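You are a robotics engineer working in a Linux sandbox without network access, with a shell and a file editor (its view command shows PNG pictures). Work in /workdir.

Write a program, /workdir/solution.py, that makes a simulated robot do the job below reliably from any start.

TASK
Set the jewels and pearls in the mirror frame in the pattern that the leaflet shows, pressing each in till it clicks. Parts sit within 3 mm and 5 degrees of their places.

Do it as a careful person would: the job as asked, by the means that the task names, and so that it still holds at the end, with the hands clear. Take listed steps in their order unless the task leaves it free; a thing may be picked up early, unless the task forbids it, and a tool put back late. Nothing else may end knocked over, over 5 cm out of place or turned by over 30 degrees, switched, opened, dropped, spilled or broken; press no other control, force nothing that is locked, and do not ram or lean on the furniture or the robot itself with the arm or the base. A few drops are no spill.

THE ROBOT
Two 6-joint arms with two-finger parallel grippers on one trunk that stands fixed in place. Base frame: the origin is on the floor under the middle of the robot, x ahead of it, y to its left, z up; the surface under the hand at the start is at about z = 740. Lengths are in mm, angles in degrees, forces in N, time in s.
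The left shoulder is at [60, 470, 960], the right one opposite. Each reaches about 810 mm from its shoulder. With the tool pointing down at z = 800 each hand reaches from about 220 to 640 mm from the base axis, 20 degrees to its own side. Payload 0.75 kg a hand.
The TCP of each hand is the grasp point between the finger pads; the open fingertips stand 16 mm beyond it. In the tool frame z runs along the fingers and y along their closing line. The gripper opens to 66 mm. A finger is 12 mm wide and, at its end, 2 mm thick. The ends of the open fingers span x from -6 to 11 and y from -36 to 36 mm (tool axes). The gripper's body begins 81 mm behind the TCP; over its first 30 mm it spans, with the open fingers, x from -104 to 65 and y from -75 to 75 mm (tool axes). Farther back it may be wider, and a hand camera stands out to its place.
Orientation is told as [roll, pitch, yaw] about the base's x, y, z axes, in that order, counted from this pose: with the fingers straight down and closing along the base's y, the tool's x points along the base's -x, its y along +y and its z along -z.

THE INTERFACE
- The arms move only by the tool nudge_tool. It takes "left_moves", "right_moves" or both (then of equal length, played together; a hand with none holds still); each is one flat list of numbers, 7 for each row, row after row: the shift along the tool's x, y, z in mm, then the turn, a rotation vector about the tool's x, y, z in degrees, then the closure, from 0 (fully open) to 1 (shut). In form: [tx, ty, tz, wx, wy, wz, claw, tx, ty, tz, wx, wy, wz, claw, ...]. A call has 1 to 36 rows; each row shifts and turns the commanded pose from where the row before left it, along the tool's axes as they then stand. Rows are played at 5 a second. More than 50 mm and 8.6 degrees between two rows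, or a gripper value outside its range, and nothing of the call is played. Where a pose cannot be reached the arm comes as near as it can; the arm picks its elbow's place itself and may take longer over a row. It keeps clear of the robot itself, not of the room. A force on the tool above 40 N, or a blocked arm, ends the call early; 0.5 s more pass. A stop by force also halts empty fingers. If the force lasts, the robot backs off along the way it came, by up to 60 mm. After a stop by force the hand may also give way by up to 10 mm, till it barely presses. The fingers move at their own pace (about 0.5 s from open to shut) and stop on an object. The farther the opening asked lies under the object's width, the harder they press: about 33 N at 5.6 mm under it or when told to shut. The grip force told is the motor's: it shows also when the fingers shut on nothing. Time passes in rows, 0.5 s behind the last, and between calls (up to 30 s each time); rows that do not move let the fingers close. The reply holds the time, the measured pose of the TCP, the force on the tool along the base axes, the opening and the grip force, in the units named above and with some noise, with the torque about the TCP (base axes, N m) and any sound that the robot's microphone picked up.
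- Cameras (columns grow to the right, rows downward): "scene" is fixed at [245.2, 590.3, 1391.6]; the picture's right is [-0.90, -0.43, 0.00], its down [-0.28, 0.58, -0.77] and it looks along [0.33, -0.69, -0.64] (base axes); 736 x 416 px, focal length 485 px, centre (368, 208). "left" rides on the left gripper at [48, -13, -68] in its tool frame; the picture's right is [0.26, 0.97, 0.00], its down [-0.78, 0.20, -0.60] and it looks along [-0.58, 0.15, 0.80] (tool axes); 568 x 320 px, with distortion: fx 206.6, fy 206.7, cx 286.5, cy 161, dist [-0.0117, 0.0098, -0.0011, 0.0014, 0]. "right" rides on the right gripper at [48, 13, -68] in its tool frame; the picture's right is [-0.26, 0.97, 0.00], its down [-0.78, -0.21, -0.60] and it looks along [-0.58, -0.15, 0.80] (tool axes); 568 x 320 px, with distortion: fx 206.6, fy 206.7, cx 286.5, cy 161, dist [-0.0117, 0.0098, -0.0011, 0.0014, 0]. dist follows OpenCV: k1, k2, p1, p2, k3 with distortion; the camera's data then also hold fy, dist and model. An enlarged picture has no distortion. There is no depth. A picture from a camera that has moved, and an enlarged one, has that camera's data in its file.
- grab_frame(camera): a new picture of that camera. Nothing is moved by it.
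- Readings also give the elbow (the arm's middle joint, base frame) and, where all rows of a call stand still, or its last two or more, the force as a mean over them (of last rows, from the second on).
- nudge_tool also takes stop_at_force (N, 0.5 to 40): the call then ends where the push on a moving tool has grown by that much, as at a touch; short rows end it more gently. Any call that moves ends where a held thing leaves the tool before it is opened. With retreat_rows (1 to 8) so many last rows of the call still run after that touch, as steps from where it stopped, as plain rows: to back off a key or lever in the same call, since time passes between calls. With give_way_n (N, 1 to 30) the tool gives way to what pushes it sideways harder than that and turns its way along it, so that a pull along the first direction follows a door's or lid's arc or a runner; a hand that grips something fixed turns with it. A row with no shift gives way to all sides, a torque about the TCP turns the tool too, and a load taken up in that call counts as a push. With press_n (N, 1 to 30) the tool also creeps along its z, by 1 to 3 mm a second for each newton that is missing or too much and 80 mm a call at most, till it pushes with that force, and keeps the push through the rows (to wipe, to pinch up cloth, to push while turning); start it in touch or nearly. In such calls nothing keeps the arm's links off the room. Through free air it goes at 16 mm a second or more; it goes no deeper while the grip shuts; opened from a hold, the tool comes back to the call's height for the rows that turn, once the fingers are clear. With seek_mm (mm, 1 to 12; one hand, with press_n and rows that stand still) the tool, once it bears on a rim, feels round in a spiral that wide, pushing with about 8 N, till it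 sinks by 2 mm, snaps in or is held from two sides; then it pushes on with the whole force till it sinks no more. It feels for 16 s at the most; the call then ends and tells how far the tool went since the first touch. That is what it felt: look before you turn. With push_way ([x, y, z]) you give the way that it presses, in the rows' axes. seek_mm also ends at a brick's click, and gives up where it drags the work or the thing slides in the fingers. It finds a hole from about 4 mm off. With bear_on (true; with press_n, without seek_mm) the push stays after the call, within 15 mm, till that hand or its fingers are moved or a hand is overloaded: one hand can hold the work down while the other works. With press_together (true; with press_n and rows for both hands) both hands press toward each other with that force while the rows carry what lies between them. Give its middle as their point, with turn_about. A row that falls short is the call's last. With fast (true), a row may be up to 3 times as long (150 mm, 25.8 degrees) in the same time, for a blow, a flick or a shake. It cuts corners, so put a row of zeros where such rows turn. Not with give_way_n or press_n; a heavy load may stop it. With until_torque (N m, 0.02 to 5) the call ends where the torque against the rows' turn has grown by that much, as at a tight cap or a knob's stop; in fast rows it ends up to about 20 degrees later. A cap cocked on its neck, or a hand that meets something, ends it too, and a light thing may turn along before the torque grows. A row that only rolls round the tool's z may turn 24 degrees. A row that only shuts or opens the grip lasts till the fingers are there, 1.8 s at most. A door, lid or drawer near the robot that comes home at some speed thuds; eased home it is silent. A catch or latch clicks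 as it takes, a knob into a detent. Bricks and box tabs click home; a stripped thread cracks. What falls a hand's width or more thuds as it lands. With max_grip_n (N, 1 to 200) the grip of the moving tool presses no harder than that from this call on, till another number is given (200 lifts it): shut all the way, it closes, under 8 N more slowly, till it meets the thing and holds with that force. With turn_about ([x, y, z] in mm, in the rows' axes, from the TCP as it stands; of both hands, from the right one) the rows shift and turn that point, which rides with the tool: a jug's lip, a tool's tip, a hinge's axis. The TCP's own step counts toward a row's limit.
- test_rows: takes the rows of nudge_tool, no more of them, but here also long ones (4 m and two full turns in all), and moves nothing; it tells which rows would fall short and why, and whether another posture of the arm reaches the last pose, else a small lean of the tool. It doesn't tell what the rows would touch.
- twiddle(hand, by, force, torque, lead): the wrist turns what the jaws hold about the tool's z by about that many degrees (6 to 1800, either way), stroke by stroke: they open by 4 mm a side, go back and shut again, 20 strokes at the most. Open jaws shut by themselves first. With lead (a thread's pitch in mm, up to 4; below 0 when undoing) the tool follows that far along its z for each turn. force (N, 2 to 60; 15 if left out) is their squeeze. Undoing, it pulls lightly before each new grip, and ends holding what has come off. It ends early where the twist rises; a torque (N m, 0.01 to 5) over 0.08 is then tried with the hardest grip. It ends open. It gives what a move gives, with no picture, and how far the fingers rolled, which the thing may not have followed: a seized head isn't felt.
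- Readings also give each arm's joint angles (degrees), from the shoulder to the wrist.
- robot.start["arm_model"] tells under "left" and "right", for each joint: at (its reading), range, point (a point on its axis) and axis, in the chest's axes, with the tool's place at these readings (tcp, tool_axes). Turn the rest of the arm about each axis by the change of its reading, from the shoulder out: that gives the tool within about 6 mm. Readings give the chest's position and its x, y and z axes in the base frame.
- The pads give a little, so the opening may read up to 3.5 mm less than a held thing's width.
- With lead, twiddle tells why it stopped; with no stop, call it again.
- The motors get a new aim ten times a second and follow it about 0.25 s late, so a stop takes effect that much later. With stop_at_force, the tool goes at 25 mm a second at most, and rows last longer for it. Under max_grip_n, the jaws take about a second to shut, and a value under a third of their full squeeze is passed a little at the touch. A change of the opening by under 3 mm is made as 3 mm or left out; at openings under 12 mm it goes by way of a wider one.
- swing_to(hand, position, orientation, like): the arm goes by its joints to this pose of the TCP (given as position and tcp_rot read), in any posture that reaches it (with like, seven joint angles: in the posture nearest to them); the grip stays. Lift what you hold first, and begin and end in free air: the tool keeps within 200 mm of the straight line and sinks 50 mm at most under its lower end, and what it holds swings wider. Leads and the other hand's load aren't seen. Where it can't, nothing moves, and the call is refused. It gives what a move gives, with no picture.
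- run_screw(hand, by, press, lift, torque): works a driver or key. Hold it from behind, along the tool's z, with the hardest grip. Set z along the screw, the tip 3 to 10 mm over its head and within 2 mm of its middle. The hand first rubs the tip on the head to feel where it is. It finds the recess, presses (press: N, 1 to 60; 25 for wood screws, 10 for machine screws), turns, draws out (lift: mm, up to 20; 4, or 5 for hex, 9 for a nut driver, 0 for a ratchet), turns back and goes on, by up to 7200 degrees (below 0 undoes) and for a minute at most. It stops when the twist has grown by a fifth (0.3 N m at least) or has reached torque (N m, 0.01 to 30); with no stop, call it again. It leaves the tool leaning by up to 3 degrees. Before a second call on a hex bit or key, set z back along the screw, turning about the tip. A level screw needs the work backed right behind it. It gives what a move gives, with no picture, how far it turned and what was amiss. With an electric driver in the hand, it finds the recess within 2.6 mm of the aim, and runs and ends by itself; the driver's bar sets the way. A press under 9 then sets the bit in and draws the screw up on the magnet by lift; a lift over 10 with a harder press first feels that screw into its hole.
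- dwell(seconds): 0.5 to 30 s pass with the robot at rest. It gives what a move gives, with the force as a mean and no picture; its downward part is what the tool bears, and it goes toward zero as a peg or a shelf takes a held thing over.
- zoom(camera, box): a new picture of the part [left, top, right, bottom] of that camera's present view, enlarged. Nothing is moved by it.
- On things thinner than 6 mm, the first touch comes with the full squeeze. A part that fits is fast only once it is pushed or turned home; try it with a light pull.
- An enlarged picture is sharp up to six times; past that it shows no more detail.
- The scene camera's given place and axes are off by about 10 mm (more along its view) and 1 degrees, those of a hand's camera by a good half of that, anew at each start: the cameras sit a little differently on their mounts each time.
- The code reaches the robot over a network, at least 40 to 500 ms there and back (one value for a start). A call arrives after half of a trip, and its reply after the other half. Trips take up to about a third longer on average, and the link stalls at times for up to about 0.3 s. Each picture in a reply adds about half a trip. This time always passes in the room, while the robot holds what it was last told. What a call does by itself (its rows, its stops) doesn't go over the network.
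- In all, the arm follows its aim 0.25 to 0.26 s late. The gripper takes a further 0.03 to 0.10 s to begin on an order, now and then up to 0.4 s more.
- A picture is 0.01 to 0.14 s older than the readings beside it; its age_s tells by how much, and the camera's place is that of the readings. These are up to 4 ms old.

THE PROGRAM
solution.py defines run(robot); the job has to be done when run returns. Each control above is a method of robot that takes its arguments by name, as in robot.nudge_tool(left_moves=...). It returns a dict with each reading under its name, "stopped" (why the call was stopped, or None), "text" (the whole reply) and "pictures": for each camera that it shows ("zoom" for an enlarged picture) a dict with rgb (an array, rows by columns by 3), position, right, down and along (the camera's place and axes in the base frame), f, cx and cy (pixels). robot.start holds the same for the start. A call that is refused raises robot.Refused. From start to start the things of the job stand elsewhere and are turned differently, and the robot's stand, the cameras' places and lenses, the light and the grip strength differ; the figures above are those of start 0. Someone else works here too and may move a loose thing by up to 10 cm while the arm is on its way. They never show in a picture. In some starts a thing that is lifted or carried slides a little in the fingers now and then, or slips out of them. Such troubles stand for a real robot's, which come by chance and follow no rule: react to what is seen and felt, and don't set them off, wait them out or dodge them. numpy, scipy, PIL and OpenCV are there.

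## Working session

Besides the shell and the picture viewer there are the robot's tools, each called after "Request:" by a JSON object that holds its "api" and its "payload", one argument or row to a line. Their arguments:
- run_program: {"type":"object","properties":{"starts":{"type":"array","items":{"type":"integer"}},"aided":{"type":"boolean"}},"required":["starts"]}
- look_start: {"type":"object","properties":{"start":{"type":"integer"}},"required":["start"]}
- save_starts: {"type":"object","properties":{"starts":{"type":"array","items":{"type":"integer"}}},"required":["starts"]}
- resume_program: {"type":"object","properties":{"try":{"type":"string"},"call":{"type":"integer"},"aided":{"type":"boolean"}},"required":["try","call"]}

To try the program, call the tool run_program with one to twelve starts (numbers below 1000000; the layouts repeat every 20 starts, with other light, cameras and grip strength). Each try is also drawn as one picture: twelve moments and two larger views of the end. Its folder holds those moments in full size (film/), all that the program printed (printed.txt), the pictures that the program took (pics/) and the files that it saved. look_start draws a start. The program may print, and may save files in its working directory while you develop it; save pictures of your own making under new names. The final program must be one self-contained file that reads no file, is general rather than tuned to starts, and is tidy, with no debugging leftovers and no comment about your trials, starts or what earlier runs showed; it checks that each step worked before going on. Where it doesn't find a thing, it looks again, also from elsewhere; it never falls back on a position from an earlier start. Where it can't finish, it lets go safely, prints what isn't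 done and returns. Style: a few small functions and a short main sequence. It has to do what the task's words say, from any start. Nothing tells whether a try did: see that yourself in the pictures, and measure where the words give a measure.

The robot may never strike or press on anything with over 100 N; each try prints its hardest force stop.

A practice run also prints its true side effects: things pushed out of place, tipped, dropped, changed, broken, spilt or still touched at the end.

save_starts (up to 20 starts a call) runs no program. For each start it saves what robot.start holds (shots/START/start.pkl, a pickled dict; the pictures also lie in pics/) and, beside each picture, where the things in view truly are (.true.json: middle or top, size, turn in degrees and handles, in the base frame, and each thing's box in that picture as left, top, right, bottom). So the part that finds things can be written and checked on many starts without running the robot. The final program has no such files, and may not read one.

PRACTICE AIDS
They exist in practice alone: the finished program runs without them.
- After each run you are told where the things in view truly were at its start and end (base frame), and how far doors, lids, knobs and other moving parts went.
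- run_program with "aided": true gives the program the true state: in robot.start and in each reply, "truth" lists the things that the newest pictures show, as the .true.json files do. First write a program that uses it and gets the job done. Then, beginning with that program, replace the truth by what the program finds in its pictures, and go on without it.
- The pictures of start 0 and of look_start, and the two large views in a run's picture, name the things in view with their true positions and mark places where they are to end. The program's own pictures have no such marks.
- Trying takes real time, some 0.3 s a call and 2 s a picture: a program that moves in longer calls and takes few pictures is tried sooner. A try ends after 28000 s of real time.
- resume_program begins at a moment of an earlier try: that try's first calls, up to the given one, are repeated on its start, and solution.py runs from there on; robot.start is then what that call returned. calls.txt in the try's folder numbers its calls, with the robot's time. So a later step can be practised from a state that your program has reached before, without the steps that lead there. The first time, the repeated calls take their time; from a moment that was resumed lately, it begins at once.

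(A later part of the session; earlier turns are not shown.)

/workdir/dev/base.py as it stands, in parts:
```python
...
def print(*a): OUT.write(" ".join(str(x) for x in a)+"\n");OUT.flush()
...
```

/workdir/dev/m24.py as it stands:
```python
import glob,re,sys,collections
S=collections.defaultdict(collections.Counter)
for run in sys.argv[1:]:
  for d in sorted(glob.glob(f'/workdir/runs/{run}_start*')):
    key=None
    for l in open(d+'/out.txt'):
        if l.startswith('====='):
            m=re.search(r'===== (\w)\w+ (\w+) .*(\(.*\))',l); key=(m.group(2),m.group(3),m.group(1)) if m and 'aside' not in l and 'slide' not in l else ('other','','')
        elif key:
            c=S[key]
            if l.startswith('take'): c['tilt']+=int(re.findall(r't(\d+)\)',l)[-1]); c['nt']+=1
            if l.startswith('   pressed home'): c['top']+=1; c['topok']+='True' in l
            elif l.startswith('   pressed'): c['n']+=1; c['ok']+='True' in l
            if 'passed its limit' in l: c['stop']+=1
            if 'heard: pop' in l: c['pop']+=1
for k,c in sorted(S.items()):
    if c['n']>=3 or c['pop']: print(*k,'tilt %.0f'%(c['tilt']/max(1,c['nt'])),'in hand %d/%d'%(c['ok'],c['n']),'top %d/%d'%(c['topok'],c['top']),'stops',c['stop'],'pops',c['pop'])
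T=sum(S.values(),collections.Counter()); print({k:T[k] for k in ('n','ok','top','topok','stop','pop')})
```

Request:
{"api": "run_program", "payload": {
  "starts": [140,141,142,143,144,145,146,147,148,149,150,151],
  "aided": true
}}

```text
start 140: the program ran to its end; ended at 87 s after 44 calls; force stops 0; side effects: none; picture: runs/021_start140/film.png
truly, at the start (base frame, mm): square purple jewel middle [485.0, 215.0, 758.0], turned -90.0 degrees; dome pearl middle [615.0, -235.0, 759.0], turned -90.0 degrees; round pink jewel middle [485.0, 275.0, 758.0], turned -90.0 degrees; dome pearl middle [615.0, 275.0, 759.0], turned -90.0 degrees; square purple jewel middle [550.0, 155.0, 758.0], turned -90.0 degrees; round blue jewel middle [550.0, -175.0, 758.0], turned -90.0 degrees; round blue jewel middle [485.0, 155.0, 758.0], turned -90.0 degrees; dome pearl middle [550.0, 275.0, 759.0], turned -90.0 degrees; dome pearl middle [550.0, 215.0, 759.0], turned -90.0 degrees; round pink jewel middle [550.0, -295.0, 758.0], turned -90.0 degrees; round pink jewel middle [485.0, -295.0, 758.0], turned -90.0 degrees; square purple jewel middle [615.0, -295.0, 758.0], turned -90.0 degrees; round blue jewel middle [550.0, -235.0, 758.0], turned -90.0 degrees; dome pearl middle [615.0, 155.0, 759.0], turned -90.0 degrees; round blue jewel middle [485.0, -235.0, 758.0], turned -90.0 degrees; square purple jewel middle [615.0, 215.0, 758.0], turned -90.0 degrees
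truly, at the end (base frame, mm): square purple jewel middle [485.0, 215.0, 758.0], turned -90.0 degrees; dome pearl middle [615.0, -235.0, 759.0], turned -90.0 degrees; round pink jewel middle [485.0, 275.0, 758.0], turned -90.0 degrees; dome pearl middle [615.0, 275.0, 759.0], turned -90.0 degrees; square purple jewel middle [550.0, 155.0, 758.0], turned -90.0 degrees; round blue jewel middle [550.0, -175.0, 758.0], turned -90.0 degrees; round blue jewel middle [485.0, 155.0, 758.0], turned -90.0 degrees; dome pearl middle [550.0, 275.0, 759.0], turned -90.0 degrees; dome pearl middle [550.0, 215.0, 759.0], turned -90.0 degrees; round pink jewel middle [550.0, -295.0, 758.0], turned -90.0 degrees; round pink jewel middle [485.0, -295.0, 758.0], turned -90.0 degrees; square purple jewel middle [615.0, -295.0, 758.0], turned -90.0 degrees; round blue jewel middle [550.0, -235.0, 758.0], turned -90.0 degrees; dome pearl middle [615.0, 155.0, 759.0], turned -90.0 degrees; round blue jewel middle [485.0, -235.0, 758.0], turned -90.0 degrees; square purple jewel middle [615.0, 215.0, 758.0], turned -90.0 degrees
Stopped: the hand's camera doesn't make out the frame.
Not done: purple at (-2, -2), blue at (-2, -1), pearl at (-2, 0), blue at (-2, 1), purple at (-2, 2), pink at (-1, -2), pink at (-1, 2), pearl at (0, -2), pearl at (0, 2), blue at (1, -2), blue at (1, 2), purple at (2, -2), pearl at (2, -1), pink at (2, 0), pearl at (2, 1), purple at (2, 2).

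start 141: the program ran to its end; ended at 1007 s after 797 calls; force stops 0; side effects: none; picture: runs/021_start141/film.png
truly, at the start (base frame, mm): square purple jewel middle [485.0, 215.0, 758.0], turned -90.0 degrees; dome pearl middle [615.0, -235.0, 759.0], turned -90.0 degrees; round pink jewel middle [485.0, 275.0, 758.0], turned -90.0 degrees; dome pearl middle [615.0, 275.0, 759.0], turned -90.0 degrees; square purple jewel middle [550.0, 155.0, 758.0], turned -90.0 degrees; round blue jewel middle [550.0, -175.0, 758.0], turned -90.0 degrees; round blue jewel middle [485.0, 155.0, 758.0], turned -90.0 degrees; dome pearl middle [550.0, 275.0, 759.0], turned -90.0 degrees; dome pearl middle [550.0, 215.0, 759.0], turned -90.0 degrees; round pink jewel middle [550.0, -295.0, 758.0], turned -90.0 degrees; round pink jewel middle [485.0, -295.0, 758.0], turned -90.0 degrees; square purple jewel middle [615.0, -295.0, 758.0], turned -90.0 degrees; round blue jewel middle [550.0, -235.0, 758.0], turned -90.0 degrees; dome pearl middle [615.0, 155.0, 759.0], turned -90.0 degrees; round blue jewel middle [485.0, -235.0, 758.0], turned -90.0 degrees; square purple jewel middle [615.0, 215.0, 758.0], turned -90.0 degrees
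truly, at the end (base frame, mm): square purple jewel middle [468.0, 58.0, 769.0], turned -176.0 degrees; dome pearl middle [635.0, -53.0, 770.0], turned -51.0 degrees; round pink jewel middle [508.0, 60.0, 769.0], turned -119.0 degrees; dome pearl middle [630.0, 27.0, 770.0], turned -112.0 degrees; square purple jewel middle [628.0, 67.0, 769.0], turned -87.0 degrees; round blue jewel middle [597.0, -95.0, 769.0], turned -81.0 degrees; round blue jewel middle [588.0, 64.0, 769.0], turned -90.0 degrees; dome pearl middle [548.0, 62.0, 770.0], turned -112.0 degrees; dome pearl middle [473.0, -22.0, 770.0], turned -116.0 degrees; round pink jewel middle [633.0, -13.0, 769.0], turned -112.0 degrees; round pink jewel middle [517.0, -100.0, 769.0], turned -66.0 degrees; square purple jewel middle [637.0, -93.0, 769.0], turned -87.0 degrees; round blue jewel middle [475.0, -62.0, 769.0], turned -71.0 degrees; dome pearl middle [557.0, -98.0, 770.0], turned -95.0 degrees; round blue jewel middle [471.0, 18.0, 769.0], turned -69.0 degrees; square purple jewel middle [477.0, -102.0, 769.0], turned -178.0 degrees
Every jewel has clicked in its place.

start 142: the program ran to its end; ended at 985 s after 770 calls; force stops 0; side effects: none; picture: runs/021_start142/film.png
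truly, at the start (base frame, mm): square purple jewel middle [485.0, 215.0, 758.0], turned -90.0 degrees; dome pearl middle [615.0, -235.0, 759.0], turned -90.0 degrees; round pink jewel middle [485.0, 275.0, 758.0], turned -90.0 degrees; dome pearl middle [615.0, 275.0, 759.0], turned -90.0 degrees; square purple jewel middle [550.0, 155.0, 758.0], turned -90.0 degrees; round blue jewel middle [550.0, -175.0, 758.0], turned -90.0 degrees; round blue jewel middle [485.0, 155.0, 758.0], turned -90.0 degrees; dome pearl middle [550.0, 275.0, 759.0], turned -90.0 degrees; dome pearl middle [550.0, 215.0, 759.0], turned -90.0 degrees; round pink jewel middle [550.0, -295.0, 758.0], turned -90.0 degrees; round pink jewel middle [485.0, -295.0, 758.0], turned -90.0 degrees; square purple jewel middle [615.0, -295.0, 758.0], turned -90.0 degrees; round blue jewel middle [550.0, -235.0, 758.0], turned -90.0 degrees; dome pearl middle [615.0, 155.0, 759.0], turned -90.0 degrees; round blue jewel middle [485.0, -235.0, 758.0], turned -90.0 degrees; square purple jewel middle [615.0, 215.0, 758.0], turned -90.0 degrees
truly, at the end (base frame, mm): square purple jewel middle [475.0, 66.0, 769.0], turned -180.0 degrees; dome pearl middle [633.0, -57.0, 770.0], turned -59.0 degrees; round pink jewel middle [515.0, 65.0, 769.0], turned -113.0 degrees; dome pearl middle [634.0, 23.0, 770.0], turned -116.0 degrees; square purple jewel middle [635.0, 63.0, 769.0], turned -90.0 degrees; round blue jewel middle [592.0, -96.0, 769.0], turned -85.0 degrees; round blue jewel middle [595.0, 64.0, 769.0], turned -95.0 degrees; dome pearl middle [555.0, 64.0, 770.0], turned -112.0 degrees; dome pearl middle [474.0, -14.0, 770.0], turned -118.0 degrees; round pink jewel middle [634.0, -17.0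, 769.0], turned -116.0 degrees; round pink jewel middle [512.0, -95.0, 769.0], turned -70.0 degrees; square purple jewel middle [632.0, -97.0, 769.0], turned 178.0 degrees; round blue jewel middle [474.0, 26.0, 769.0], turned -65.0 degrees; dome pearl middle [552.0, -96.0, 770.0], turned -84.0 degrees; round blue jewel middle [473.0, -54.0, 769.0], turned -74.0 degrees; square purple jewel middle [472.0, -94.0, 769.0], turned 178.0 degrees
Every jewel has clicked in its place.

start 143: the program ran to its end; ended at 879 s after 749 calls; force stops 0; side effects: none; picture: runs/021_start143/film.png
truly, at the start (base frame, mm): square purple jewel middle [485.0, 215.0, 758.0], turned -90.0 degrees; dome pearl middle [615.0, -235.0, 759.0], turned -90.0 degrees; round pink jewel middle [485.0, 275.0, 758.0], turned -90.0 degrees; dome pearl middle [615.0, 275.0, 759.0], turned -90.0 degrees; square purple jewel middle [550.0, 155.0, 758.0], turned -90.0 degrees; round blue jewel middle [550.0, -175.0, 758.0], turned -90.0 degrees; round blue jewel middle [485.0, 155.0, 758.0], turned -90.0 degrees; dome pearl middle [550.0, 275.0, 759.0], turned -90.0 degrees; dome pearl middle [550.0, 215.0, 759.0], turned -90.0 degrees; round pink jewel middle [550.0, -295.0, 758.0], turned -90.0 degrees; round pink jewel middle [485.0, -295.0, 758.0], turned -90.0 degrees; square purple jewel middle [615.0, -295.0, 758.0], turned -90.0 degrees; round blue jewel middle [550.0, -235.0, 758.0], turned -90.0 degrees; dome pearl middle [615.0, 155.0, 759.0], turned -90.0 degrees; round blue jewel middle [485.0, -235.0, 758.0], turned -90.0 degrees; square purple jewel middle [615.0, 215.0, 758.0], turned -90.0 degrees
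truly, at the end (base frame, mm): square purple jewel middle [479.0, 62.0, 769.0], turned -177.0 degrees; dome pearl middle [644.0, -52.0, 770.0], turned -60.0 degrees; round pink jewel middle [519.0, 63.0, 769.0], turned -115.0 degrees; dome pearl middle [641.0, 28.0, 770.0], turned -114.0 degrees; square purple jewel middle [639.0, 68.0, 769.0], turned -88.0 degrees; round blue jewel middle [481.0, 22.0, 769.0], turned -72.0 degrees; round blue jewel middle [599.0, 67.0, 769.0], turned -96.0 degrees; dome pearl middle [483.0, -18.0, 770.0], turned -127.0 degrees; dome pearl middle [559.0, 65.0, 770.0], turned -109.0 degrees; round pink jewel middle [642.0, -12.0, 769.0], turned -115.0 degrees; round pink jewel middle [526.0, -97.0, 769.0], turned -70.0 degrees; square purple jewel middle [646.0, -92.0, 769.0], turned -88.0 degrees; round blue jewel middle [606.0, -93.0, 769.0], turned -78.0 degrees; dome pearl middle [566.0, -95.0, 770.0], turned -85.0 degrees; round blue jewel middle [484.0, -58.0, 769.0], turned -75.0 degrees; square purple jewel middle [486.0, -98.0, 769.0], turned -178.0 degrees
Every jewel has clicked in its place.

start 144: the program ran to its end; ended at 914 s after 755 calls; force stops 0; side effects: none; picture: runs/021_start144/film.png
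truly, at the start (base frame, mm): square purple jewel middle [485.0, 215.0, 758.0], turned -90.0 degrees; dome pearl middle [615.0, -235.0, 759.0], turned -90.0 degrees; round pink jewel middle [485.0, 275.0, 758.0], turned -90.0 degrees; dome pearl middle [615.0, 275.0, 759.0], turned -90.0 degrees; square purple jewel middle [550.0, 155.0, 758.0], turned -90.0 degrees; round blue jewel middle [550.0, -175.0, 758.0], turned -90.0 degrees; round blue jewel middle [485.0, 155.0, 758.0], turned -90.0 degrees; dome pearl middle [550.0, 275.0, 759.0], turned -90.0 degrees; dome pearl middle [550.0, 215.0, 759.0], turned -90.0 degrees; round pink jewel middle [550.0, -295.0, 758.0], turned -90.0 degrees; round pink jewel middle [485.0, -295.0, 758.0], turned -90.0 degrees; square purple jewel middle [615.0, -295.0, 758.0], turned -90.0 degrees; round blue jewel middle [550.0, -235.0, 758.0], turned -90.0 degrees; dome pearl middle [615.0, 155.0, 759.0], turned -90.0 degrees; round blue jewel middle [485.0, -235.0, 758.0], turned -90.0 degrees; square purple jewel middle [615.0, 215.0, 758.0], turned -90.0 degrees
truly, at the end (base frame, mm): square purple jewel middle [473.0, 68.0, 769.0], turned -178.0 degrees; dome pearl middle [636.0, -48.0, 770.0], turned -56.0 degrees; round pink jewel middle [513.0, 69.0, 769.0], turned -111.0 degrees; dome pearl middle [634.0, 32.0, 770.0], turned -113.0 degrees; square purple jewel middle [633.0, 72.0, 769.0], turned -88.0 degrees; round blue jewel middle [598.0, -89.0, 769.0], turned -81.0 degrees; round blue jewel middle [593.0, 71.0, 769.0], turned -92.0 degrees; dome pearl middle [475.0, -12.0, 770.0], turned -124.0 degrees; dome pearl middle [553.0, 70.0, 770.0], turned -105.0 degrees; round pink jewel middle [635.0, -8.0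, 769.0], turned -113.0 degrees; round pink jewel middle [518.0, -91.0, 769.0], turned -67.0 degrees; square purple jewel middle [638.0, -88.0, 769.0], turned -90.0 degrees; round blue jewel middle [474.0, 28.0, 769.0], turned -65.0 degrees; dome pearl middle [558.0, -90.0, 770.0], turned -82.0 degrees; round blue jewel middle [477.0, -52.0, 769.0], turned -73.0 degrees; square purple jewel middle [478.0, -92.0, 769.0], turned -179.0 degrees
Every jewel has clicked in its place.

start 145: the program ran to its end; ended at 922 s after 742 calls; force stops 0; side effects: none; picture: runs/021_start145/film.png
truly, at the start (base frame, mm): square purple jewel middle [485.0, 215.0, 758.0], turned -90.0 degrees; dome pearl middle [615.0, -235.0, 759.0], turned -90.0 degrees; round pink jewel middle [485.0, 275.0, 758.0], turned -90.0 degrees; dome pearl middle [615.0, 275.0, 759.0], turned -90.0 degrees; square purple jewel middle [550.0, 155.0, 758.0], turned -90.0 degrees; round blue jewel middle [550.0, -175.0, 758.0], turned -90.0 degrees; round blue jewel middle [485.0, 155.0, 758.0], turned -90.0 degrees; dome pearl middle [550.0, 275.0, 759.0], turned -90.0 degrees; dome pearl middle [550.0, 215.0, 759.0], turned -90.0 degrees; round pink jewel middle [550.0, -295.0, 758.0], turned -90.0 degrees; round pink jewel middle [485.0, -295.0, 758.0], turned -90.0 degrees; square purple jewel middle [615.0, -295.0, 758.0], turned -90.0 degrees; round blue jewel middle [550.0, -235.0, 758.0], turned -90.0 degrees; dome pearl middle [615.0, 155.0, 759.0], turned -90.0 degrees; round blue jewel middle [485.0, -235.0, 758.0], turned -90.0 degrees; square purple jewel middle [615.0, 215.0, 758.0], turned -90.0 degrees
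truly, at the end (base frame, mm): square purple jewel middle [473.0, 59.0, 769.0], turned 180.0 degrees; dome pearl middle [633.0, -61.0, 770.0], turned -58.0 degrees; round pink jewel middle [513.0, 59.0, 769.0], turned -113.0 degrees; dome pearl middle [633.0, 19.0, 770.0], turned -128.0 degrees; square purple jewel middle [633.0, 59.0, 769.0], turned -89.0 degrees; round blue jewel middle [473.0, 19.0, 769.0], turned -72.0 degrees; round blue jewel middle [593.0, 59.0, 769.0], turned -95.0 degrees; dome pearl middle [473.0, -21.0, 770.0], turned -125.0 degrees; dome pearl middle [553.0, 59.0, 770.0], turned -107.0 degrees; round pink jewel middle [633.0, -21.0, 769.0], turned -100.0 degrees; round pink jewel middle [513.0, -101.0, 769.0], turned -67.0 degrees; square purple jewel middle [633.0, -101.0, 769.0], turned -91.0 degrees; round blue jewel middle [593.0, -101.0, 769.0], turned -77.0 degrees; dome pearl middle [553.0, -101.0, 770.0], turned -85.0 degrees; round blue jewel middle [473.0, -61.0, 769.0], turned -59.0 degrees; square purple jewel middle [473.0, -101.0, 769.0], turned 179.0 degrees
Every jewel has clicked in its place.

start 146: the program ran to its end; ended at 866 s after 741 calls; force stops 0; side effects: none; picture: runs/021_start146/film.png
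truly, at the start (base frame, mm): square purple jewel middle [485.0, 215.0, 758.0], turned -90.0 degrees; dome pearl middle [615.0, -235.0, 759.0], turned -90.0 degrees; round pink jewel middle [485.0, 275.0, 758.0], turned -90.0 degrees; dome pearl middle [615.0, 275.0, 759.0], turned -90.0 degrees; square purple jewel middle [550.0, 155.0, 758.0], turned -90.0 degrees; round blue jewel middle [550.0, -175.0, 758.0], turned -90.0 degrees; round blue jewel middle [485.0, 155.0, 758.0], turned -90.0 degrees; dome pearl middle [550.0, 275.0, 759.0], turned -90.0 degrees; dome pearl middle [550.0, 215.0, 759.0], turned -90.0 degrees; round pink jewel middle [550.0, -295.0, 758.0], turned -90.0 degrees; round pink jewel middle [485.0, -295.0, 758.0], turned -90.0 degrees; square purple jewel middle [615.0, -295.0, 758.0], turned -90.0 degrees; round blue jewel middle [550.0, -235.0, 758.0], turned -90.0 degrees; dome pearl middle [615.0, 155.0, 759.0], turned -90.0 degrees; round blue jewel middle [485.0, -235.0, 758.0], turned -90.0 degrees; square purple jewel middle [615.0, 215.0, 758.0], turned -90.0 degrees
truly, at the end (base frame, mm): square purple jewel middle [465.0, 48.0, 769.0], turned -173.0 degrees; dome pearl middle [637.0, -54.0, 770.0], turned -71.0 degrees; round pink jewel middle [505.0, 52.0, 769.0], turned -108.0 degrees; dome pearl middle [629.0, 26.0, 770.0], turned -108.0 degrees; square purple jewel middle [482.0, -111.0, 769.0], turned -175.0 degrees; round blue jewel middle [602.0, -98.0, 769.0], turned -78.0 degrees; round blue jewel middle [585.0, 61.0, 769.0], turned -89.0 degrees; dome pearl middle [474.0, -31.0, 770.0], turned -120.0 degrees; dome pearl middle [545.0, 57.0, 770.0], turned -101.0 degrees; round pink jewel middle [633.0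, -14.0, 769.0], turned -110.0 degrees; round pink jewel middle [522.0, -107.0, 769.0], turned -56.0 degrees; square purple jewel middle [641.0, -94.0, 768.0], turned -86.0 degrees; round blue jewel middle [478.0, -71.0, 769.0], turned -72.0 degrees; dome pearl middle [562.0, -102.0, 770.0], turned -78.0 degrees; round blue jewel middle [470.0, 8.0, 769.0], turned -70.0 degrees; square purple jewel middle [624.0, 65.0, 769.0], turned -84.0 degrees
Every jewel has clicked in its place.

start 147: the program ran to its end; ended at 1113 s after 788 calls; force stops 0; side effects: none; picture: runs/021_start147/film.png
truly, at the start (base frame, mm): square purple jewel middle [485.0, 215.0, 758.0], turned -90.0 degrees; dome pearl middle [615.0, -235.0, 759.0], turned -90.0 degrees; round pink jewel middle [485.0, 275.0, 758.0], turned -90.0 degrees; dome pearl middle [615.0, 275.0, 759.0], turned -90.0 degrees; square purple jewel middle [550.0, 155.0, 758.0], turned -90.0 degrees; round blue jewel middle [550.0, -175.0, 758.0], turned -90.0 degrees; round blue jewel middle [485.0, 155.0, 758.0], turned -90.0 degrees; dome pearl middle [550.0, 275.0, 759.0], turned -90.0 degrees; dome pearl middle [550.0, 215.0, 759.0], turned -90.0 degrees; round pink jewel middle [550.0, -295.0, 758.0], turned -90.0 degrees; round pink jewel middle [485.0, -295.0, 758.0], turned -90.0 degrees; square purple jewel middle [615.0, -295.0, 758.0], turned -90.0 degrees; round blue jewel middle [550.0, -235.0, 758.0], turned -90.0 degrees; dome pearl middle [615.0, 155.0, 759.0], turned -90.0 degrees; round blue jewel middle [485.0, -235.0, 758.0], turned -90.0 degrees; square purple jewel middle [615.0, 215.0, 758.0], turned -90.0 degrees
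truly, at the end (base frame, mm): square purple jewel middle [490.0, -105.0, 769.0], turned -175.0 degrees; dome pearl middle [570.0, -94.0, 770.0], turned -69.0 degrees; round pink jewel middle [509.0, 59.0, 769.0], turned -112.0 degrees; dome pearl middle [634.0, 35.0, 770.0], turned -111.0 degrees; square purple jewel middle [470.0, 54.0, 769.0], turned -172.0 degrees; round blue jewel middle [475.0, 14.0, 769.0], turned -72.0 degrees; round blue jewel middle [589.0, 69.0, 769.0], turned -101.0 degrees; dome pearl middle [480.0, -25.0, 770.0], turned -125.0 degrees; dome pearl middle [549.0, 64.0, 770.0], turned -105.0 degrees; round pink jewel middle [639.0, -5.0, 769.0], turned -114.0 degrees; round pink jewel middle [530.0, -99.0, 769.0], turned -66.0 degrees; square purple jewel middle [649.0, -84.0, 769.0], turned -83.0 degrees; round blue jewel middle [609.0, -89.0, 769.0], turned -75.0 degrees; dome pearl middle [644.0, -44.0, 770.0], turned -74.0 degrees; round blue jewel middle [485.0, -65.0, 769.0], turned -75.0 degrees; square purple jewel middle [628.0, 75.0, 769.0], turned -173.0 degrees
Every jewel has clicked in its place.

start 148: the program ran to its end; ended at 851 s after 731 calls; force stops 0; side effects: none; picture: runs/021_start148/film.png
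truly, at the start (base frame, mm): square purple jewel middle [485.0, 215.0, 758.0], turned -90.0 degrees; dome pearl middle [615.0, -235.0, 759.0], turned -90.0 degrees; round pink jewel middle [485.0, 275.0, 758.0], turned -90.0 degrees; dome pearl middle [615.0, 275.0, 759.0], turned -90.0 degrees; square purple jewel middle [550.0, 155.0, 758.0], turned -90.0 degrees; round blue jewel middle [550.0, -175.0, 758.0], turned -90.0 degrees; round blue jewel middle [485.0, 155.0, 758.0], turned -90.0 degrees; dome pearl middle [550.0, 275.0, 759.0], turned -90.0 degrees; dome pearl middle [550.0, 215.0, 759.0], turned -90.0 degrees; round pink jewel middle [550.0, -295.0, 758.0], turned -90.0 degrees; round pink jewel middle [485.0, -295.0, 758.0], turned -90.0 degrees; square purple jewel middle [615.0, -295.0, 758.0], turned -90.0 degrees; round blue jewel middle [550.0, -235.0, 758.0], turned -90.0 degrees; dome pearl middle [615.0, 155.0, 759.0], turned -90.0 degrees; round blue jewel middle [485.0, -235.0, 758.0], turned -90.0 degrees; square purple jewel middle [615.0, 215.0, 758.0], turned -90.0 degrees
truly, at the end (base frame, mm): square purple jewel middle [474.0, 66.0, 769.0], turned -178.0 degrees; dome pearl middle [637.0, -49.0, 770.0], turned -58.0 degrees; round pink jewel middle [514.0, 67.0, 769.0], turned -113.0 degrees; dome pearl middle [635.0, 31.0, 770.0], turned -112.0 degrees; square purple jewel middle [478.0, -94.0, 769.0], turned -177.0 degrees; round blue jewel middle [475.0, 26.0, 769.0], turned -71.0 degrees; round blue jewel middle [594.0, 70.0, 769.0], turned -94.0 degrees; dome pearl middle [554.0, 68.0, 770.0], turned -114.0 degrees; dome pearl middle [476.0, -14.0, 770.0], turned -118.0 degrees; round pink jewel middle [636.0,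 -9.0, 769.0], turned -110.0 degrees; round pink jewel middle [518.0, -93.0, 769.0], turned -69.0 degrees; square purple jewel middle [638.0, -89.0, 769.0], turned -88.0 degrees; round blue jewel middle [477.0, -54.0, 769.0], turned -63.0 degrees; dome pearl middle [558.0, -91.0, 770.0], turned -84.0 degrees; round blue jewel middle [598.0, -90.0, 769.0], turned -81.0 degrees; square purple jewel middle [634.0, 71.0, 769.0], turned -89.0 degrees
Every jewel has clicked in its place.

start 149: the program ran to its end; ended at 907 s after 760 calls; force stops 0; side effects: none; picture: runs/021_start149/film.png
truly, at the start (base frame, mm): square purple jewel middle [485.0, 215.0, 758.0], turned -90.0 degrees; dome pearl middle [615.0, -235.0, 759.0], turned -90.0 degrees; round pink jewel middle [485.0, 275.0, 758.0], turned -90.0 degrees; dome pearl middle [615.0, 275.0, 759.0], turned -90.0 degrees; square purple jewel middle [550.0, 155.0, 758.0], turned -90.0 degrees; round blue jewel middle [550.0, -175.0, 758.0], turned -90.0 degrees; round blue jewel middle [485.0, 155.0, 758.0], turned -90.0 degrees; dome pearl middle [550.0, 275.0, 759.0], turned -90.0 degrees; dome pearl middle [550.0, 215.0, 759.0], turned -90.0 degrees; round pink jewel middle [550.0, -295.0, 758.0], turned -90.0 degrees; round pink jewel middle [485.0, -295.0, 758.0], turned -90.0 degrees; square purple jewel middle [615.0, -295.0, 758.0], turned -90.0 degrees; round blue jewel middle [550.0, -235.0, 758.0], turned -90.0 degrees; dome pearl middle [615.0, 155.0, 759.0], turned -90.0 degrees; round blue jewel middle [485.0, -235.0, 758.0], turned -90.0 degrees; square purple jewel middle [615.0, 215.0, 758.0], turned -90.0 degrees
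truly, at the end (base frame, mm): square purple jewel middle [469.0, 47.0, 769.0], turned -174.0 degrees; dome pearl middle [641.0, -55.0, 770.0], turned -73.0 degrees; round pink jewel middle [509.0, 51.0, 769.0], turned -109.0 degrees; dome pearl middle [632.0, 25.0, 770.0], turned -110.0 degrees; square purple jewel middle [628.0, 64.0, 769.0], turned -84.0 degrees; round blue jewel middle [482.0, -72.0, 769.0], turned -77.0 degrees; round blue jewel middle [588.0, 60.0, 769.0], turned -91.0 degrees; dome pearl middle [478.0, -32.0, 770.0], turned -123.0 degrees; dome pearl middle [549.0, 56.0, 770.0], turned -104.0 degrees; round pink jewel middle [526.0, -108.0, 769.0], turned -59.0 degrees; round pink jewel middle [637.0, -15.0, 769.0], turned -115.0 degrees; square purple jewel middle [645.0, -95.0, 769.0], turned -175.0 degrees; round blue jewel middle [473.0, 7.0, 769.0], turned -66.0 degrees; dome pearl middle [566.0, -103.0, 770.0], turned -94.0 degrees; round blue jewel middle [606.0, -99.0, 769.0], turned -76.0 degrees; square purple jewel middle [486.0, -112.0, 769.0], turned -173.0 degrees
Every jewel has clicked in its place.

start 150: the program ran to its end; ended at 980 s after 783 calls; force stops 0; side effects: none; picture: runs/021_start150/film.png
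truly, at the start (base frame, mm): square purple jewel middle [485.0, 215.0, 758.0], turned -90.0 degrees; dome pearl middle [615.0, -235.0, 759.0], turned -90.0 degrees; round pink jewel middle [485.0, 275.0, 758.0], turned -90.0 degrees; dome pearl middle [615.0, 275.0, 759.0], turned -90.0 degrees; square purple jewel middle [550.0, 155.0, 758.0], turned -90.0 degrees; round blue jewel middle [550.0, -175.0, 758.0], turned -90.0 degrees; round blue jewel middle [485.0, 155.0, 758.0], turned -90.0 degrees; dome pearl middle [550.0, 275.0, 759.0], turned -90.0 degrees; dome pearl middle [550.0, 215.0, 759.0], turned -90.0 degrees; round pink jewel middle [550.0, -295.0, 758.0], turned -90.0 degrees; round pink jewel middle [485.0, -295.0, 758.0], turned -90.0 degrees; square purple jewel middle [615.0, -295.0, 758.0], turned -90.0 degrees; round blue jewel middle [550.0, -235.0, 758.0], turned -90.0 degrees; dome pearl middle [615.0, 155.0, 759.0], turned -90.0 degrees; round blue jewel middle [485.0, -235.0, 758.0], turned -90.0 degrees; square purple jewel middle [615.0, 215.0, 758.0], turned -90.0 degrees
truly, at the end (base frame, mm): square purple jewel middle [474.0, 61.0, 769.0], turned -180.0 degrees; dome pearl middle [636.0, -57.0, 770.0], turned -70.0 degrees; round pink jewel middle [514.0, 61.0, 769.0], turned -113.0 degrees; dome pearl middle [635.0, 23.0, 770.0], turned -114.0 degrees; square purple jewel middle [476.0, -99.0, 769.0], turned -178.0 degrees; round blue jewel middle [596.0, -98.0, 769.0], turned -83.0 degrees; round blue jewel middle [594.0, 62.0, 769.0], turned -93.0 degrees; dome pearl middle [554.0, 62.0, 770.0], turned -113.0 degrees; dome pearl middle [475.0, -19.0, 770.0], turned -134.0 degrees; round pink jewel middle [635.0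, -17.0, 769.0], turned -100.0 degrees; round pink jewel middle [516.0, -99.0, 769.0], turned -66.0 degrees; square purple jewel middle [636.0, -97.0, 769.0], turned -91.0 degrees; round blue jewel middle [475.0, 21.0, 769.0], turned -66.0 degrees; dome pearl middle [556.0, -98.0, 770.0], turned -83.0 degrees; round blue jewel middle [476.0, -59.0, 769.0], turned -53.0 degrees; square purple jewel middle [634.0, 63.0, 769.0], turned -89.0 degrees
Every jewel has clicked in its place.

start 151: the program ran to its end; ended at 1070 s after 733 calls; force stops 0; side effects: none; picture: runs/021_start151/film.png
truly, at the start (base frame, mm): square purple jewel middle [485.0, 215.0, 758.0], turned -90.0 degrees; dome pearl middle [615.0, -235.0, 759.0], turned -90.0 degrees; round pink jewel middle [485.0, 275.0, 758.0], turned -90.0 degrees; dome pearl middle [615.0, 275.0, 759.0], turned -90.0 degrees; square purple jewel middle [550.0, 155.0, 758.0], turned -90.0 degrees; round blue jewel middle [550.0, -175.0, 758.0], turned -90.0 degrees; round blue jewel middle [485.0, 155.0, 758.0], turned -90.0 degrees; dome pearl middle [550.0, 275.0, 759.0], turned -90.0 degrees; dome pearl middle [550.0, 215.0, 759.0], turned -90.0 degrees; round pink jewel middle [550.0, -295.0, 758.0], turned -90.0 degrees; round pink jewel middle [485.0, -295.0, 758.0], turned -90.0 degrees; square purple jewel middle [615.0, -295.0, 758.0], turned -90.0 degrees; round blue jewel middle [550.0, -235.0, 758.0], turned -90.0 degrees; dome pearl middle [615.0, 155.0, 759.0], turned -90.0 degrees; round blue jewel middle [485.0, -235.0, 758.0], turned -90.0 degrees; square purple jewel middle [615.0, 215.0, 758.0], turned -90.0 degrees
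truly, at the end (base frame, mm): square purple jewel middle [471.0, 45.0, 769.0], turned -175.0 degrees; dome pearl middle [641.0, -61.0, 770.0], turned -72.0 degrees; round pink jewel middle [511.0, 49.0, 769.0], turned -109.0 degrees; dome pearl middle [634.0, 19.0, 770.0], turned -110.0 degrees; square purple jewel middle [630.0, 59.0, 769.0], turned -84.0 degrees; round blue jewel middle [474.0, 5.0, 769.0], turned -73.0 degrees; round blue jewel middle [590.0, 55.0, 769.0], turned -91.0 degrees; dome pearl middle [551.0, 52.0, 770.0], turned -110.0 degrees; dome pearl middle [478.0, -35.0, 770.0], turned -114.0 degrees; round pink jewel middle [637.0, -21.0, 769.0], turned -96.0 degrees; round pink jewel middle [524.0, -111.0, 769.0], turned -65.0 degrees; square purple jewel middle [644.0, -101.0, 769.0], turned -84.0 degrees; round blue jewel middle [604.0, -104.0, 769.0], turned -74.0 degrees; dome pearl middle [564.0, -107.0, 770.0], turned -95.0 degrees; round blue jewel middle [481.0, -74.0, 769.0], turned -76.0 degrees; square purple jewel middle [485.0, -114.0, 769.0], turned -177.0 degrees
Every jewel has clicked in its place.
```

```bash
cd /workdir; python3 dev/m24.py 021 | tail -1; python3 dev/sum.py 021 | grep -v ' slide \[\|END \[\] \|^##' | cut -c1-200; cut -c1-200 runs/021_start140/out.txt; ls runs/021_start140/*.jpg
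```

```text
{'n': 176, 'ok': 174, 'top': 1, 'topok': 1, 'stop': 0, 'pop': 0}
  ! Stopped the hand's camera doesn't make out the frame ! END [(-2, -2), (-2, -1), (-2, 0), (-2, 1), (-2, 2), (-1, -2), (-1, 2), (0, -2), (0, 2), (1, -2), (1, 2), (2, -2), (2, -1), (2, 0), (2, 1), (2
  563s left pearl [553.9 266.9] (0, 2) LOST
  585s left pearl [378.1 235.7] (0, 2) LOST
  295s right purple [ 617.5 -293.2] (2, -2) LOST
  268s right purple [ 628.9 -292.6] (2, -2) LOST
  106s right purple [ 612.5 -301.3] (2, -2) F purp(578,-67,769 y-88 t1)
  831s left blue [482.6 162.5] (1, 2) LOST
  531s right pink [ 551.7 -283.8] (2, 0) F pink(569,0,771 y-108 t12) HT
  118s right purple [ 622.1 -298.6] (2, -2) LOST
  289s left purple [481.6 216.4] (-2, 2) LOST
.travel l 2 tip [239.9 327.9 825.4] lag [-0.1 -2.1 -0.6 -0.1 -0.  -0.3] F [ 5.9 -5.1 -2.7] w 66.00
mount [ 47.6 -13.6 -67.5]
.travel l 6 tip [249.6 331.  826.1] lag [-0.4  1.   0.1 -0.3 -0.1  0.3] F [-4.5  4.   0.8] w 66.00
mount [ 47.6 -13.7 -67.5]
.travel l 8 tip [263.6 329.2 827.4] lag [-1.4 -0.8  0.4 -0.3 -0.3 -0.4] F [-4.5  3.1 -0.6] w 66.00
.travel r 11 tip [ 243.5 -327.1  827.9] lag [ 3.5  2.9  1.9  0.8 -0.4  0.1] F [0.6 1.  3.8] w 66.00
mount [ 36.8   7.2 -55.7]
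.travel r 15 tip [ 247.6 -330.   825.7] lag [-2.4 -0.  -0.3  0.5  0.1 -0.2] F [-4.  -3.   1.5] w 66.00
mount [ 36.8   7.3 -55.6]
.travel r 17 tip [ 262.7 -329.3  826.5] lag [-2.3  0.7 -0.5  0.6  0.   0.6] F [-6.2 -3.3 -0.9] w 66.00
   pattern 2.76
pattern ['purple', 'blue', 'pearl', 'blue', 'purple', 'pink', 'pink', 'pearl', 'pearl', 'blue', 'blue', 'purple', 'pearl', 'pink', 'pearl', 'purple']
   find_frame 0.67
.travel l 22 tip [519.5  27.8 851.9] lag [-1.9  0.7  0.8  0.3  0.3 -0.1] F [-9.8 10.  -0.9] w 66.00
   frame [ 1.9  0.7 -5.6  1.2  1.4  0.6] 0.48 d001
.travel l 26 tip [532.5  17.8 795.3] lag [-2.4  1.1  0.6  0.5  0.6 -0.3] F [-11.9  11.4   1. ] w 66.00
   frame [-1.1  2.5  6.  -0.6  0.   0.1] 0.49 d002
.rise l 30 tip [534.1  15.7 799.4] lag [ -2.5   0.3 -10.1   0.5   0.9  -0.3] F [ 2.6 -2.7 -1.9] w 66.00
.rise l 31 tip [534.8  15.8 801.3] lag [ -3.7   2.3 -18.8   1.2   1.4  -0.3] F [ 15.5 -14.2  -4.1] w 66.00
.travel l 34 tip [269.5 327.  819.6] lag [ 3.4 -3.8 -1.5 -0.6 -0.4 -0.3] F [ 4.5 -3.3 -4.5] w 66.00
.travel r 37 tip [526.1 -44.2 862.8] lag [ 0.7 -2.2  0.2  0.3  0.4 -0. ] F [-13.  -12.1  -1.7] w 66.00
   frame [-6.2 -5.7 -4.3  1.8  4.1 -6. ] 0.32 d003
   find_frame 0.24
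   frame [-5.6 -6.7 -4.7  1.9  4.4 -6. ] 0.35 d004
.travel r 45 tip [554.  -18.8 835.7] lag [-0.9 -3.9 -0.7 -0.2  0.6 -0.1] F [-12.6 -12.    0.6] w 66.00
   frame [-4.4 -8.6 -6.4  2.   4.3 -6.3] 0.36 d005
   find_frame 0.21
   frame [ 13.2 -11.9 -12.6   0.5   0.5   7. ] 0.14 d006
.travel r 52 tip [504.1 -64.1 879.3] lag [  0.8  -1.8 -13.8  -0.7   1.2  -0.1] F [ 5.8  5.4 -3.5] w 66.00
   frame [27.8 -9.3 -9.   2.5  1.1 -5.5] 0.21 d007
   find_frame 0.27
   frame [-9.6 -6.6 -5.8  3.   2.6 -5.6] 0.34 d008
.travel r 61 tip [ 265.5 -325.7  827.2] lag [0.5 4.3 0.2 0.6 0.1 0. ] F [ 4.5  3.9 -1.9] w 66.00
   find_frame 0.67
.travel r 65 tip [532.2 -28.9 872.6] lag [-0.9 -0.9  1.9  0.3  0.4  0.1] F [-11.2 -11.7  -1.2] w 66.00
   frame [-21.5 -10.8   1.2  -1.4   2.8   5.8] 0.17 d009
   find_frame 0.22
   frame [-0.  -8.1 -7.2  1.9  3.9 -5.6] 0.34 d010
.travel r 72 tip [553.3  -9.8 877.9] lag [-1.7 -2.3 -0.5 -0.2  0.9 -0.1] F [-12.8 -10.8   0.1] w 66.00
   frame [-34.3  -4.1   1.3  -0.8   3.7  -2.3] 0.21 d011
   find_frame 0.21
   frame [-3.3 -5.1 -9.7  0.6  2.9 -6.8] 0.39 d012
.travel r 78 tip [553.3 -10.  798.3] lag [-4.2  0.3 -0.7 -0.2  0.4  0.1] F [-12.7 -11.6   1.2] w 66.00
   frame [ 7.7 -4.8  0.6  2.4  1.2  0.5] 0.36 d013
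! Stopped the hand's camera doesn't make out the frame
.grip r 82 tip [554.3  -9.5 799. ] lag [-3.3  0.8 -0.1 -0.1  0.3 -0. ] F [-9.6 -9.8  2.2] w 66.00
.rise r 83 tip [555.1  -9.6 801. ] lag [-4.5 -1.1 -9.1 -0.6  1.   0.1] F [-7.6 -7.4 -1.7] w 66.00
.travel r 86 tip [ 267.7 -324.3  821. ] lag [ 1.8  7.1  0.3  0.6 -0.1 -0.1] F [ 4.9  4.2 -3.5] w 66.00
END [(-2, -2), (-2, -1), (-2, 0), (-2, 1), (-2, 2), (-1, -2), (-1, 2), (0, -2), (0, 2), (1, -2), (1, 2), (2, -2), (2, -1), (2, 0), (2, 1), (2, 2)] [556.9 -10.9 765.7  -5. ] purp(485,215,758 y-90 t0) p
runs/021_start140/d001.jpg
runs/021_start140/d002.jpg
runs/021_start140/d003.jpg
runs/021_start140/d004.jpg
runs/021_start140/d005.jpg
runs/021_start140/d006.jpg
runs/021_start140/d007.jpg
runs/021_start140/d008.jpg
runs/021_start140/d009.jpg
runs/021_start140/d010.jpg
runs/021_start140/d011.jpg
runs/021_start140/d012.jpg
runs/021_start140/d013.jpg
runs/021_start140/d014.jpg
```

```bash
cd /workdir && ls runs/021_start140/pics | head -20; cat dev/mont.py; grep -h '^mount' runs/01[5689]_start*/out.txt runs/02*_start*/out.txt | python3 -c "
import sys,re,numpy as np
A=[];n=0
for l in sys.stdin:
    v=re.findall(r'-?\d+\.\d*',l)
    if len(v)==3: A.append([float(x) for x in v])
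    else: n+=1
A=np.array(A);A[:,1]=abs(A[:,1]);D=A-[48,13,-68];d=np.linalg.norm(D,axis=1);print(len(A),n,np.median(D,0),np.percentile(d,[50,90,97]).round(1),np.sort(d)[-16:].round(1)); print(D[d<9].std(0), np.abs(D[d<9]).max(0))"
```

```text
000_left.json
000_left.png
000_right.json
000_right.png
000_scene.json
000_scene.png
002_zoom.json
002_zoom.png
005_zoom.json
005_zoom.png
008_zoom.json
008_zoom.png
011_zoom.json
011_zoom.png
014_scene.json
014_scene.png
015_zoom.json
015_zoom.png
016_scene.json
016_scene.png
import sys,numpy as np,cv2
# usage: mont.py out cols width files...
out,cols,w=sys.argv[1],int(sys.argv[2]),int(sys.argv[3]);ims=[]
for f in sys.argv[4:]:
    im=cv2.imread(f);h=int(round(w*320/568));im=cv2.resize(im,(w,h),interpolation=cv2.INTER_AREA if im.shape[1]>w else cv2.INTER_CUBIC)
    cv2.putText(im,f.split('/')[-1][:-4],(4,14),0,.5,(0,255,0),1);ims.append(im)
while len(ims)%cols:ims.append(ims[0]*0)
cv2.imwrite(out,np.vstack([np.hstack(ims[i:i+cols]) for i in range(0,len(ims),cols)]))
180 23 [-1.05  0.25  0.5 ] [ 7.3 12.8 14.9] [13.1 13.1 13.2 13.4 13.5 13.6 13.8 13.8 14.7 14.7 15.  17.3 17.3 17.5
 17.6 17.7]
[3.47270837 3.66082016 3.49142087] [8.7 7.9 7.9]
```

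```bash
cd /workdir && python3 dev/mont.py tmp/a.png 2 568 runs/021_start140/pics/00{2,5,8}_zoom.png runs/021_start140/pics/011_zoom.png runs/021_start140/pics/000_right.png runs/021_start140/d004.jpg; for d in runs/01[5689]_start* runs/02*_start*; do grep -h '^mount' $d/out.txt | tr '\n' ' ' | sed "s/mount//g; s|^|$(basename $d) |"; echo; done | python3 -c "
import sys,re,numpy as np
for l in sys.stdin:
    V=[np.array([float(x) for x in re.findall(r'-?\d+\.\d*',m)]) for m in re.findall(r'\[[^]]*\]',l)]
    if any(np.linalg.norm(v*[1,np.sign(v[1]),1]-[48,13,-68])>12.5 for v in V): print(l.strip())"
```

```text
015_start101  [ 42.   -5.1 -58.4]  [ 51.2  12.5 -70.2]
015_start102  [ 41.2  -9.6 -70.7]  [ 42.   10.9 -54.4]
015_start105  [ 43.  -15.1 -61.7]  [ 39.3   5.4 -61.3]
016_start101  [ 42.   -5.1 -58.4]  [ 51.2  12.5 -70.2]
016_start112  [ 47.5 -14.8 -65.6]  [ 36.3  13.9 -61.9]
016_start120  [ 40.2  -8.7 -58.7]  [ 52.9  16.3 -79.6]
016_start121  [ 57.4 -19.3 -81.3]  [ 53.9  14.1 -72.2]
019_start134  [ 47.3 -15.2 -74.7]  [ 47.3 -15.3 -74.7]  None  [ 58.   10.2 -75.5]  [ 58.   10.2 -75.5]
020_start139  [ 44.8 -14.4 -59.5]  [ 44.8 -14.4 -59.5]  [ 57.4  16.1 -77.3]  None  [ 57.4  16.1 -77.2]
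021_start140  [ 47.6 -13.6 -67.5]  [ 47.6 -13.7 -67.5]  [ 36.8   7.2 -55.7]  [ 36.8   7.3 -55.6]
021_start141  [ 46.3  -6.1 -65. ]  [ 46.3  -6.1 -65. ]  [ 35.5   9.9 -56.5]  [ 35.5  10.  -56.4]
021_start150  [ 39.9 -11.7 -57.8]  [ 39.9 -11.7 -57.8]  [ 48.2  10.2 -58.5]  [ 48.2  10.3 -58.5]
021_start151  [ 39.7 -13.8 -55.9]  None  [ 39.7 -13.9 -55.9]  [ 38.8   8.6 -67. ]  [ 38.8   8.7 -67. ]
```

View /workdir/tmp/a.png

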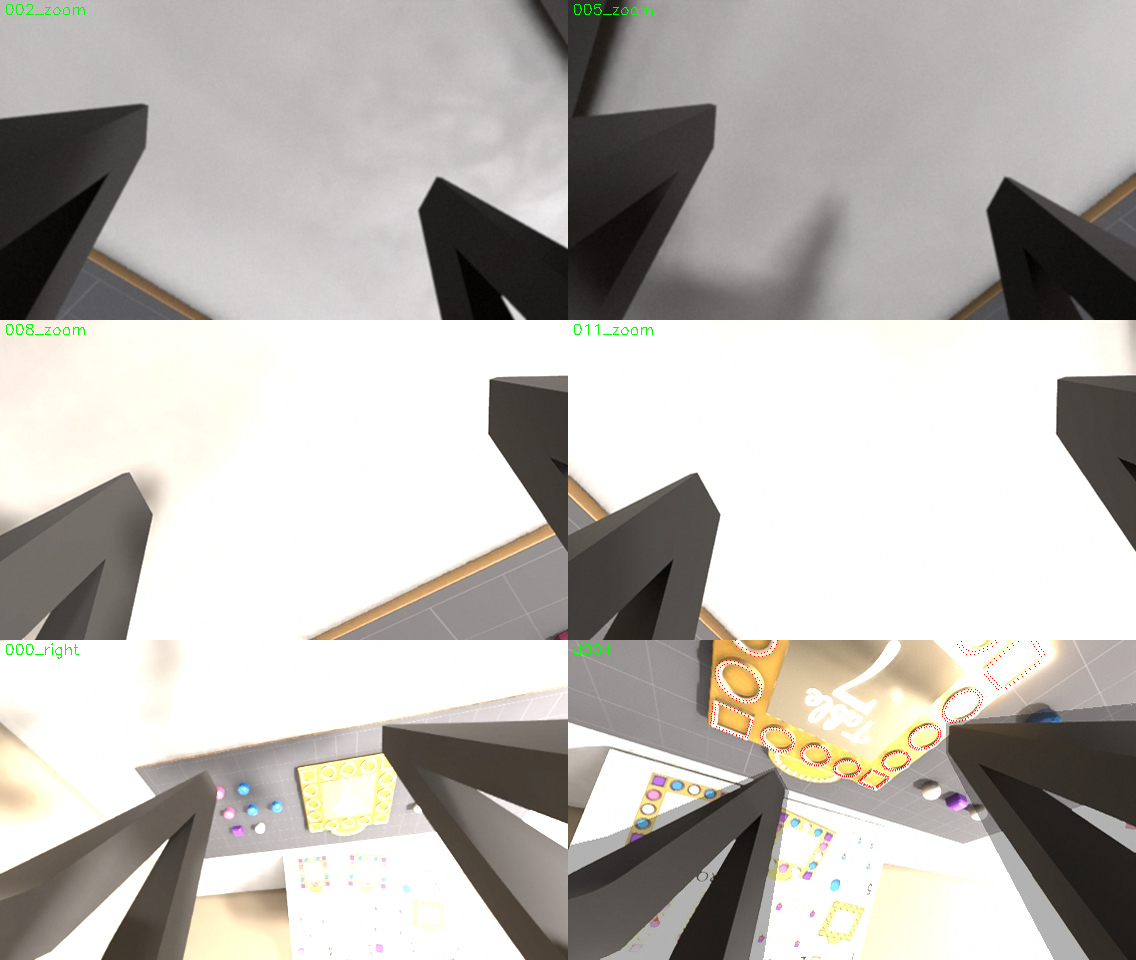

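```bash
cd /workdir && python3 dev/mont.py tmp/a.png 2 760 runs/021_start140/d003.jpg runs/021_start140/d008.jpg runs/021_start140/d012.jpg runs/021_start140/d013.jpg
```

```text
(no output)
```

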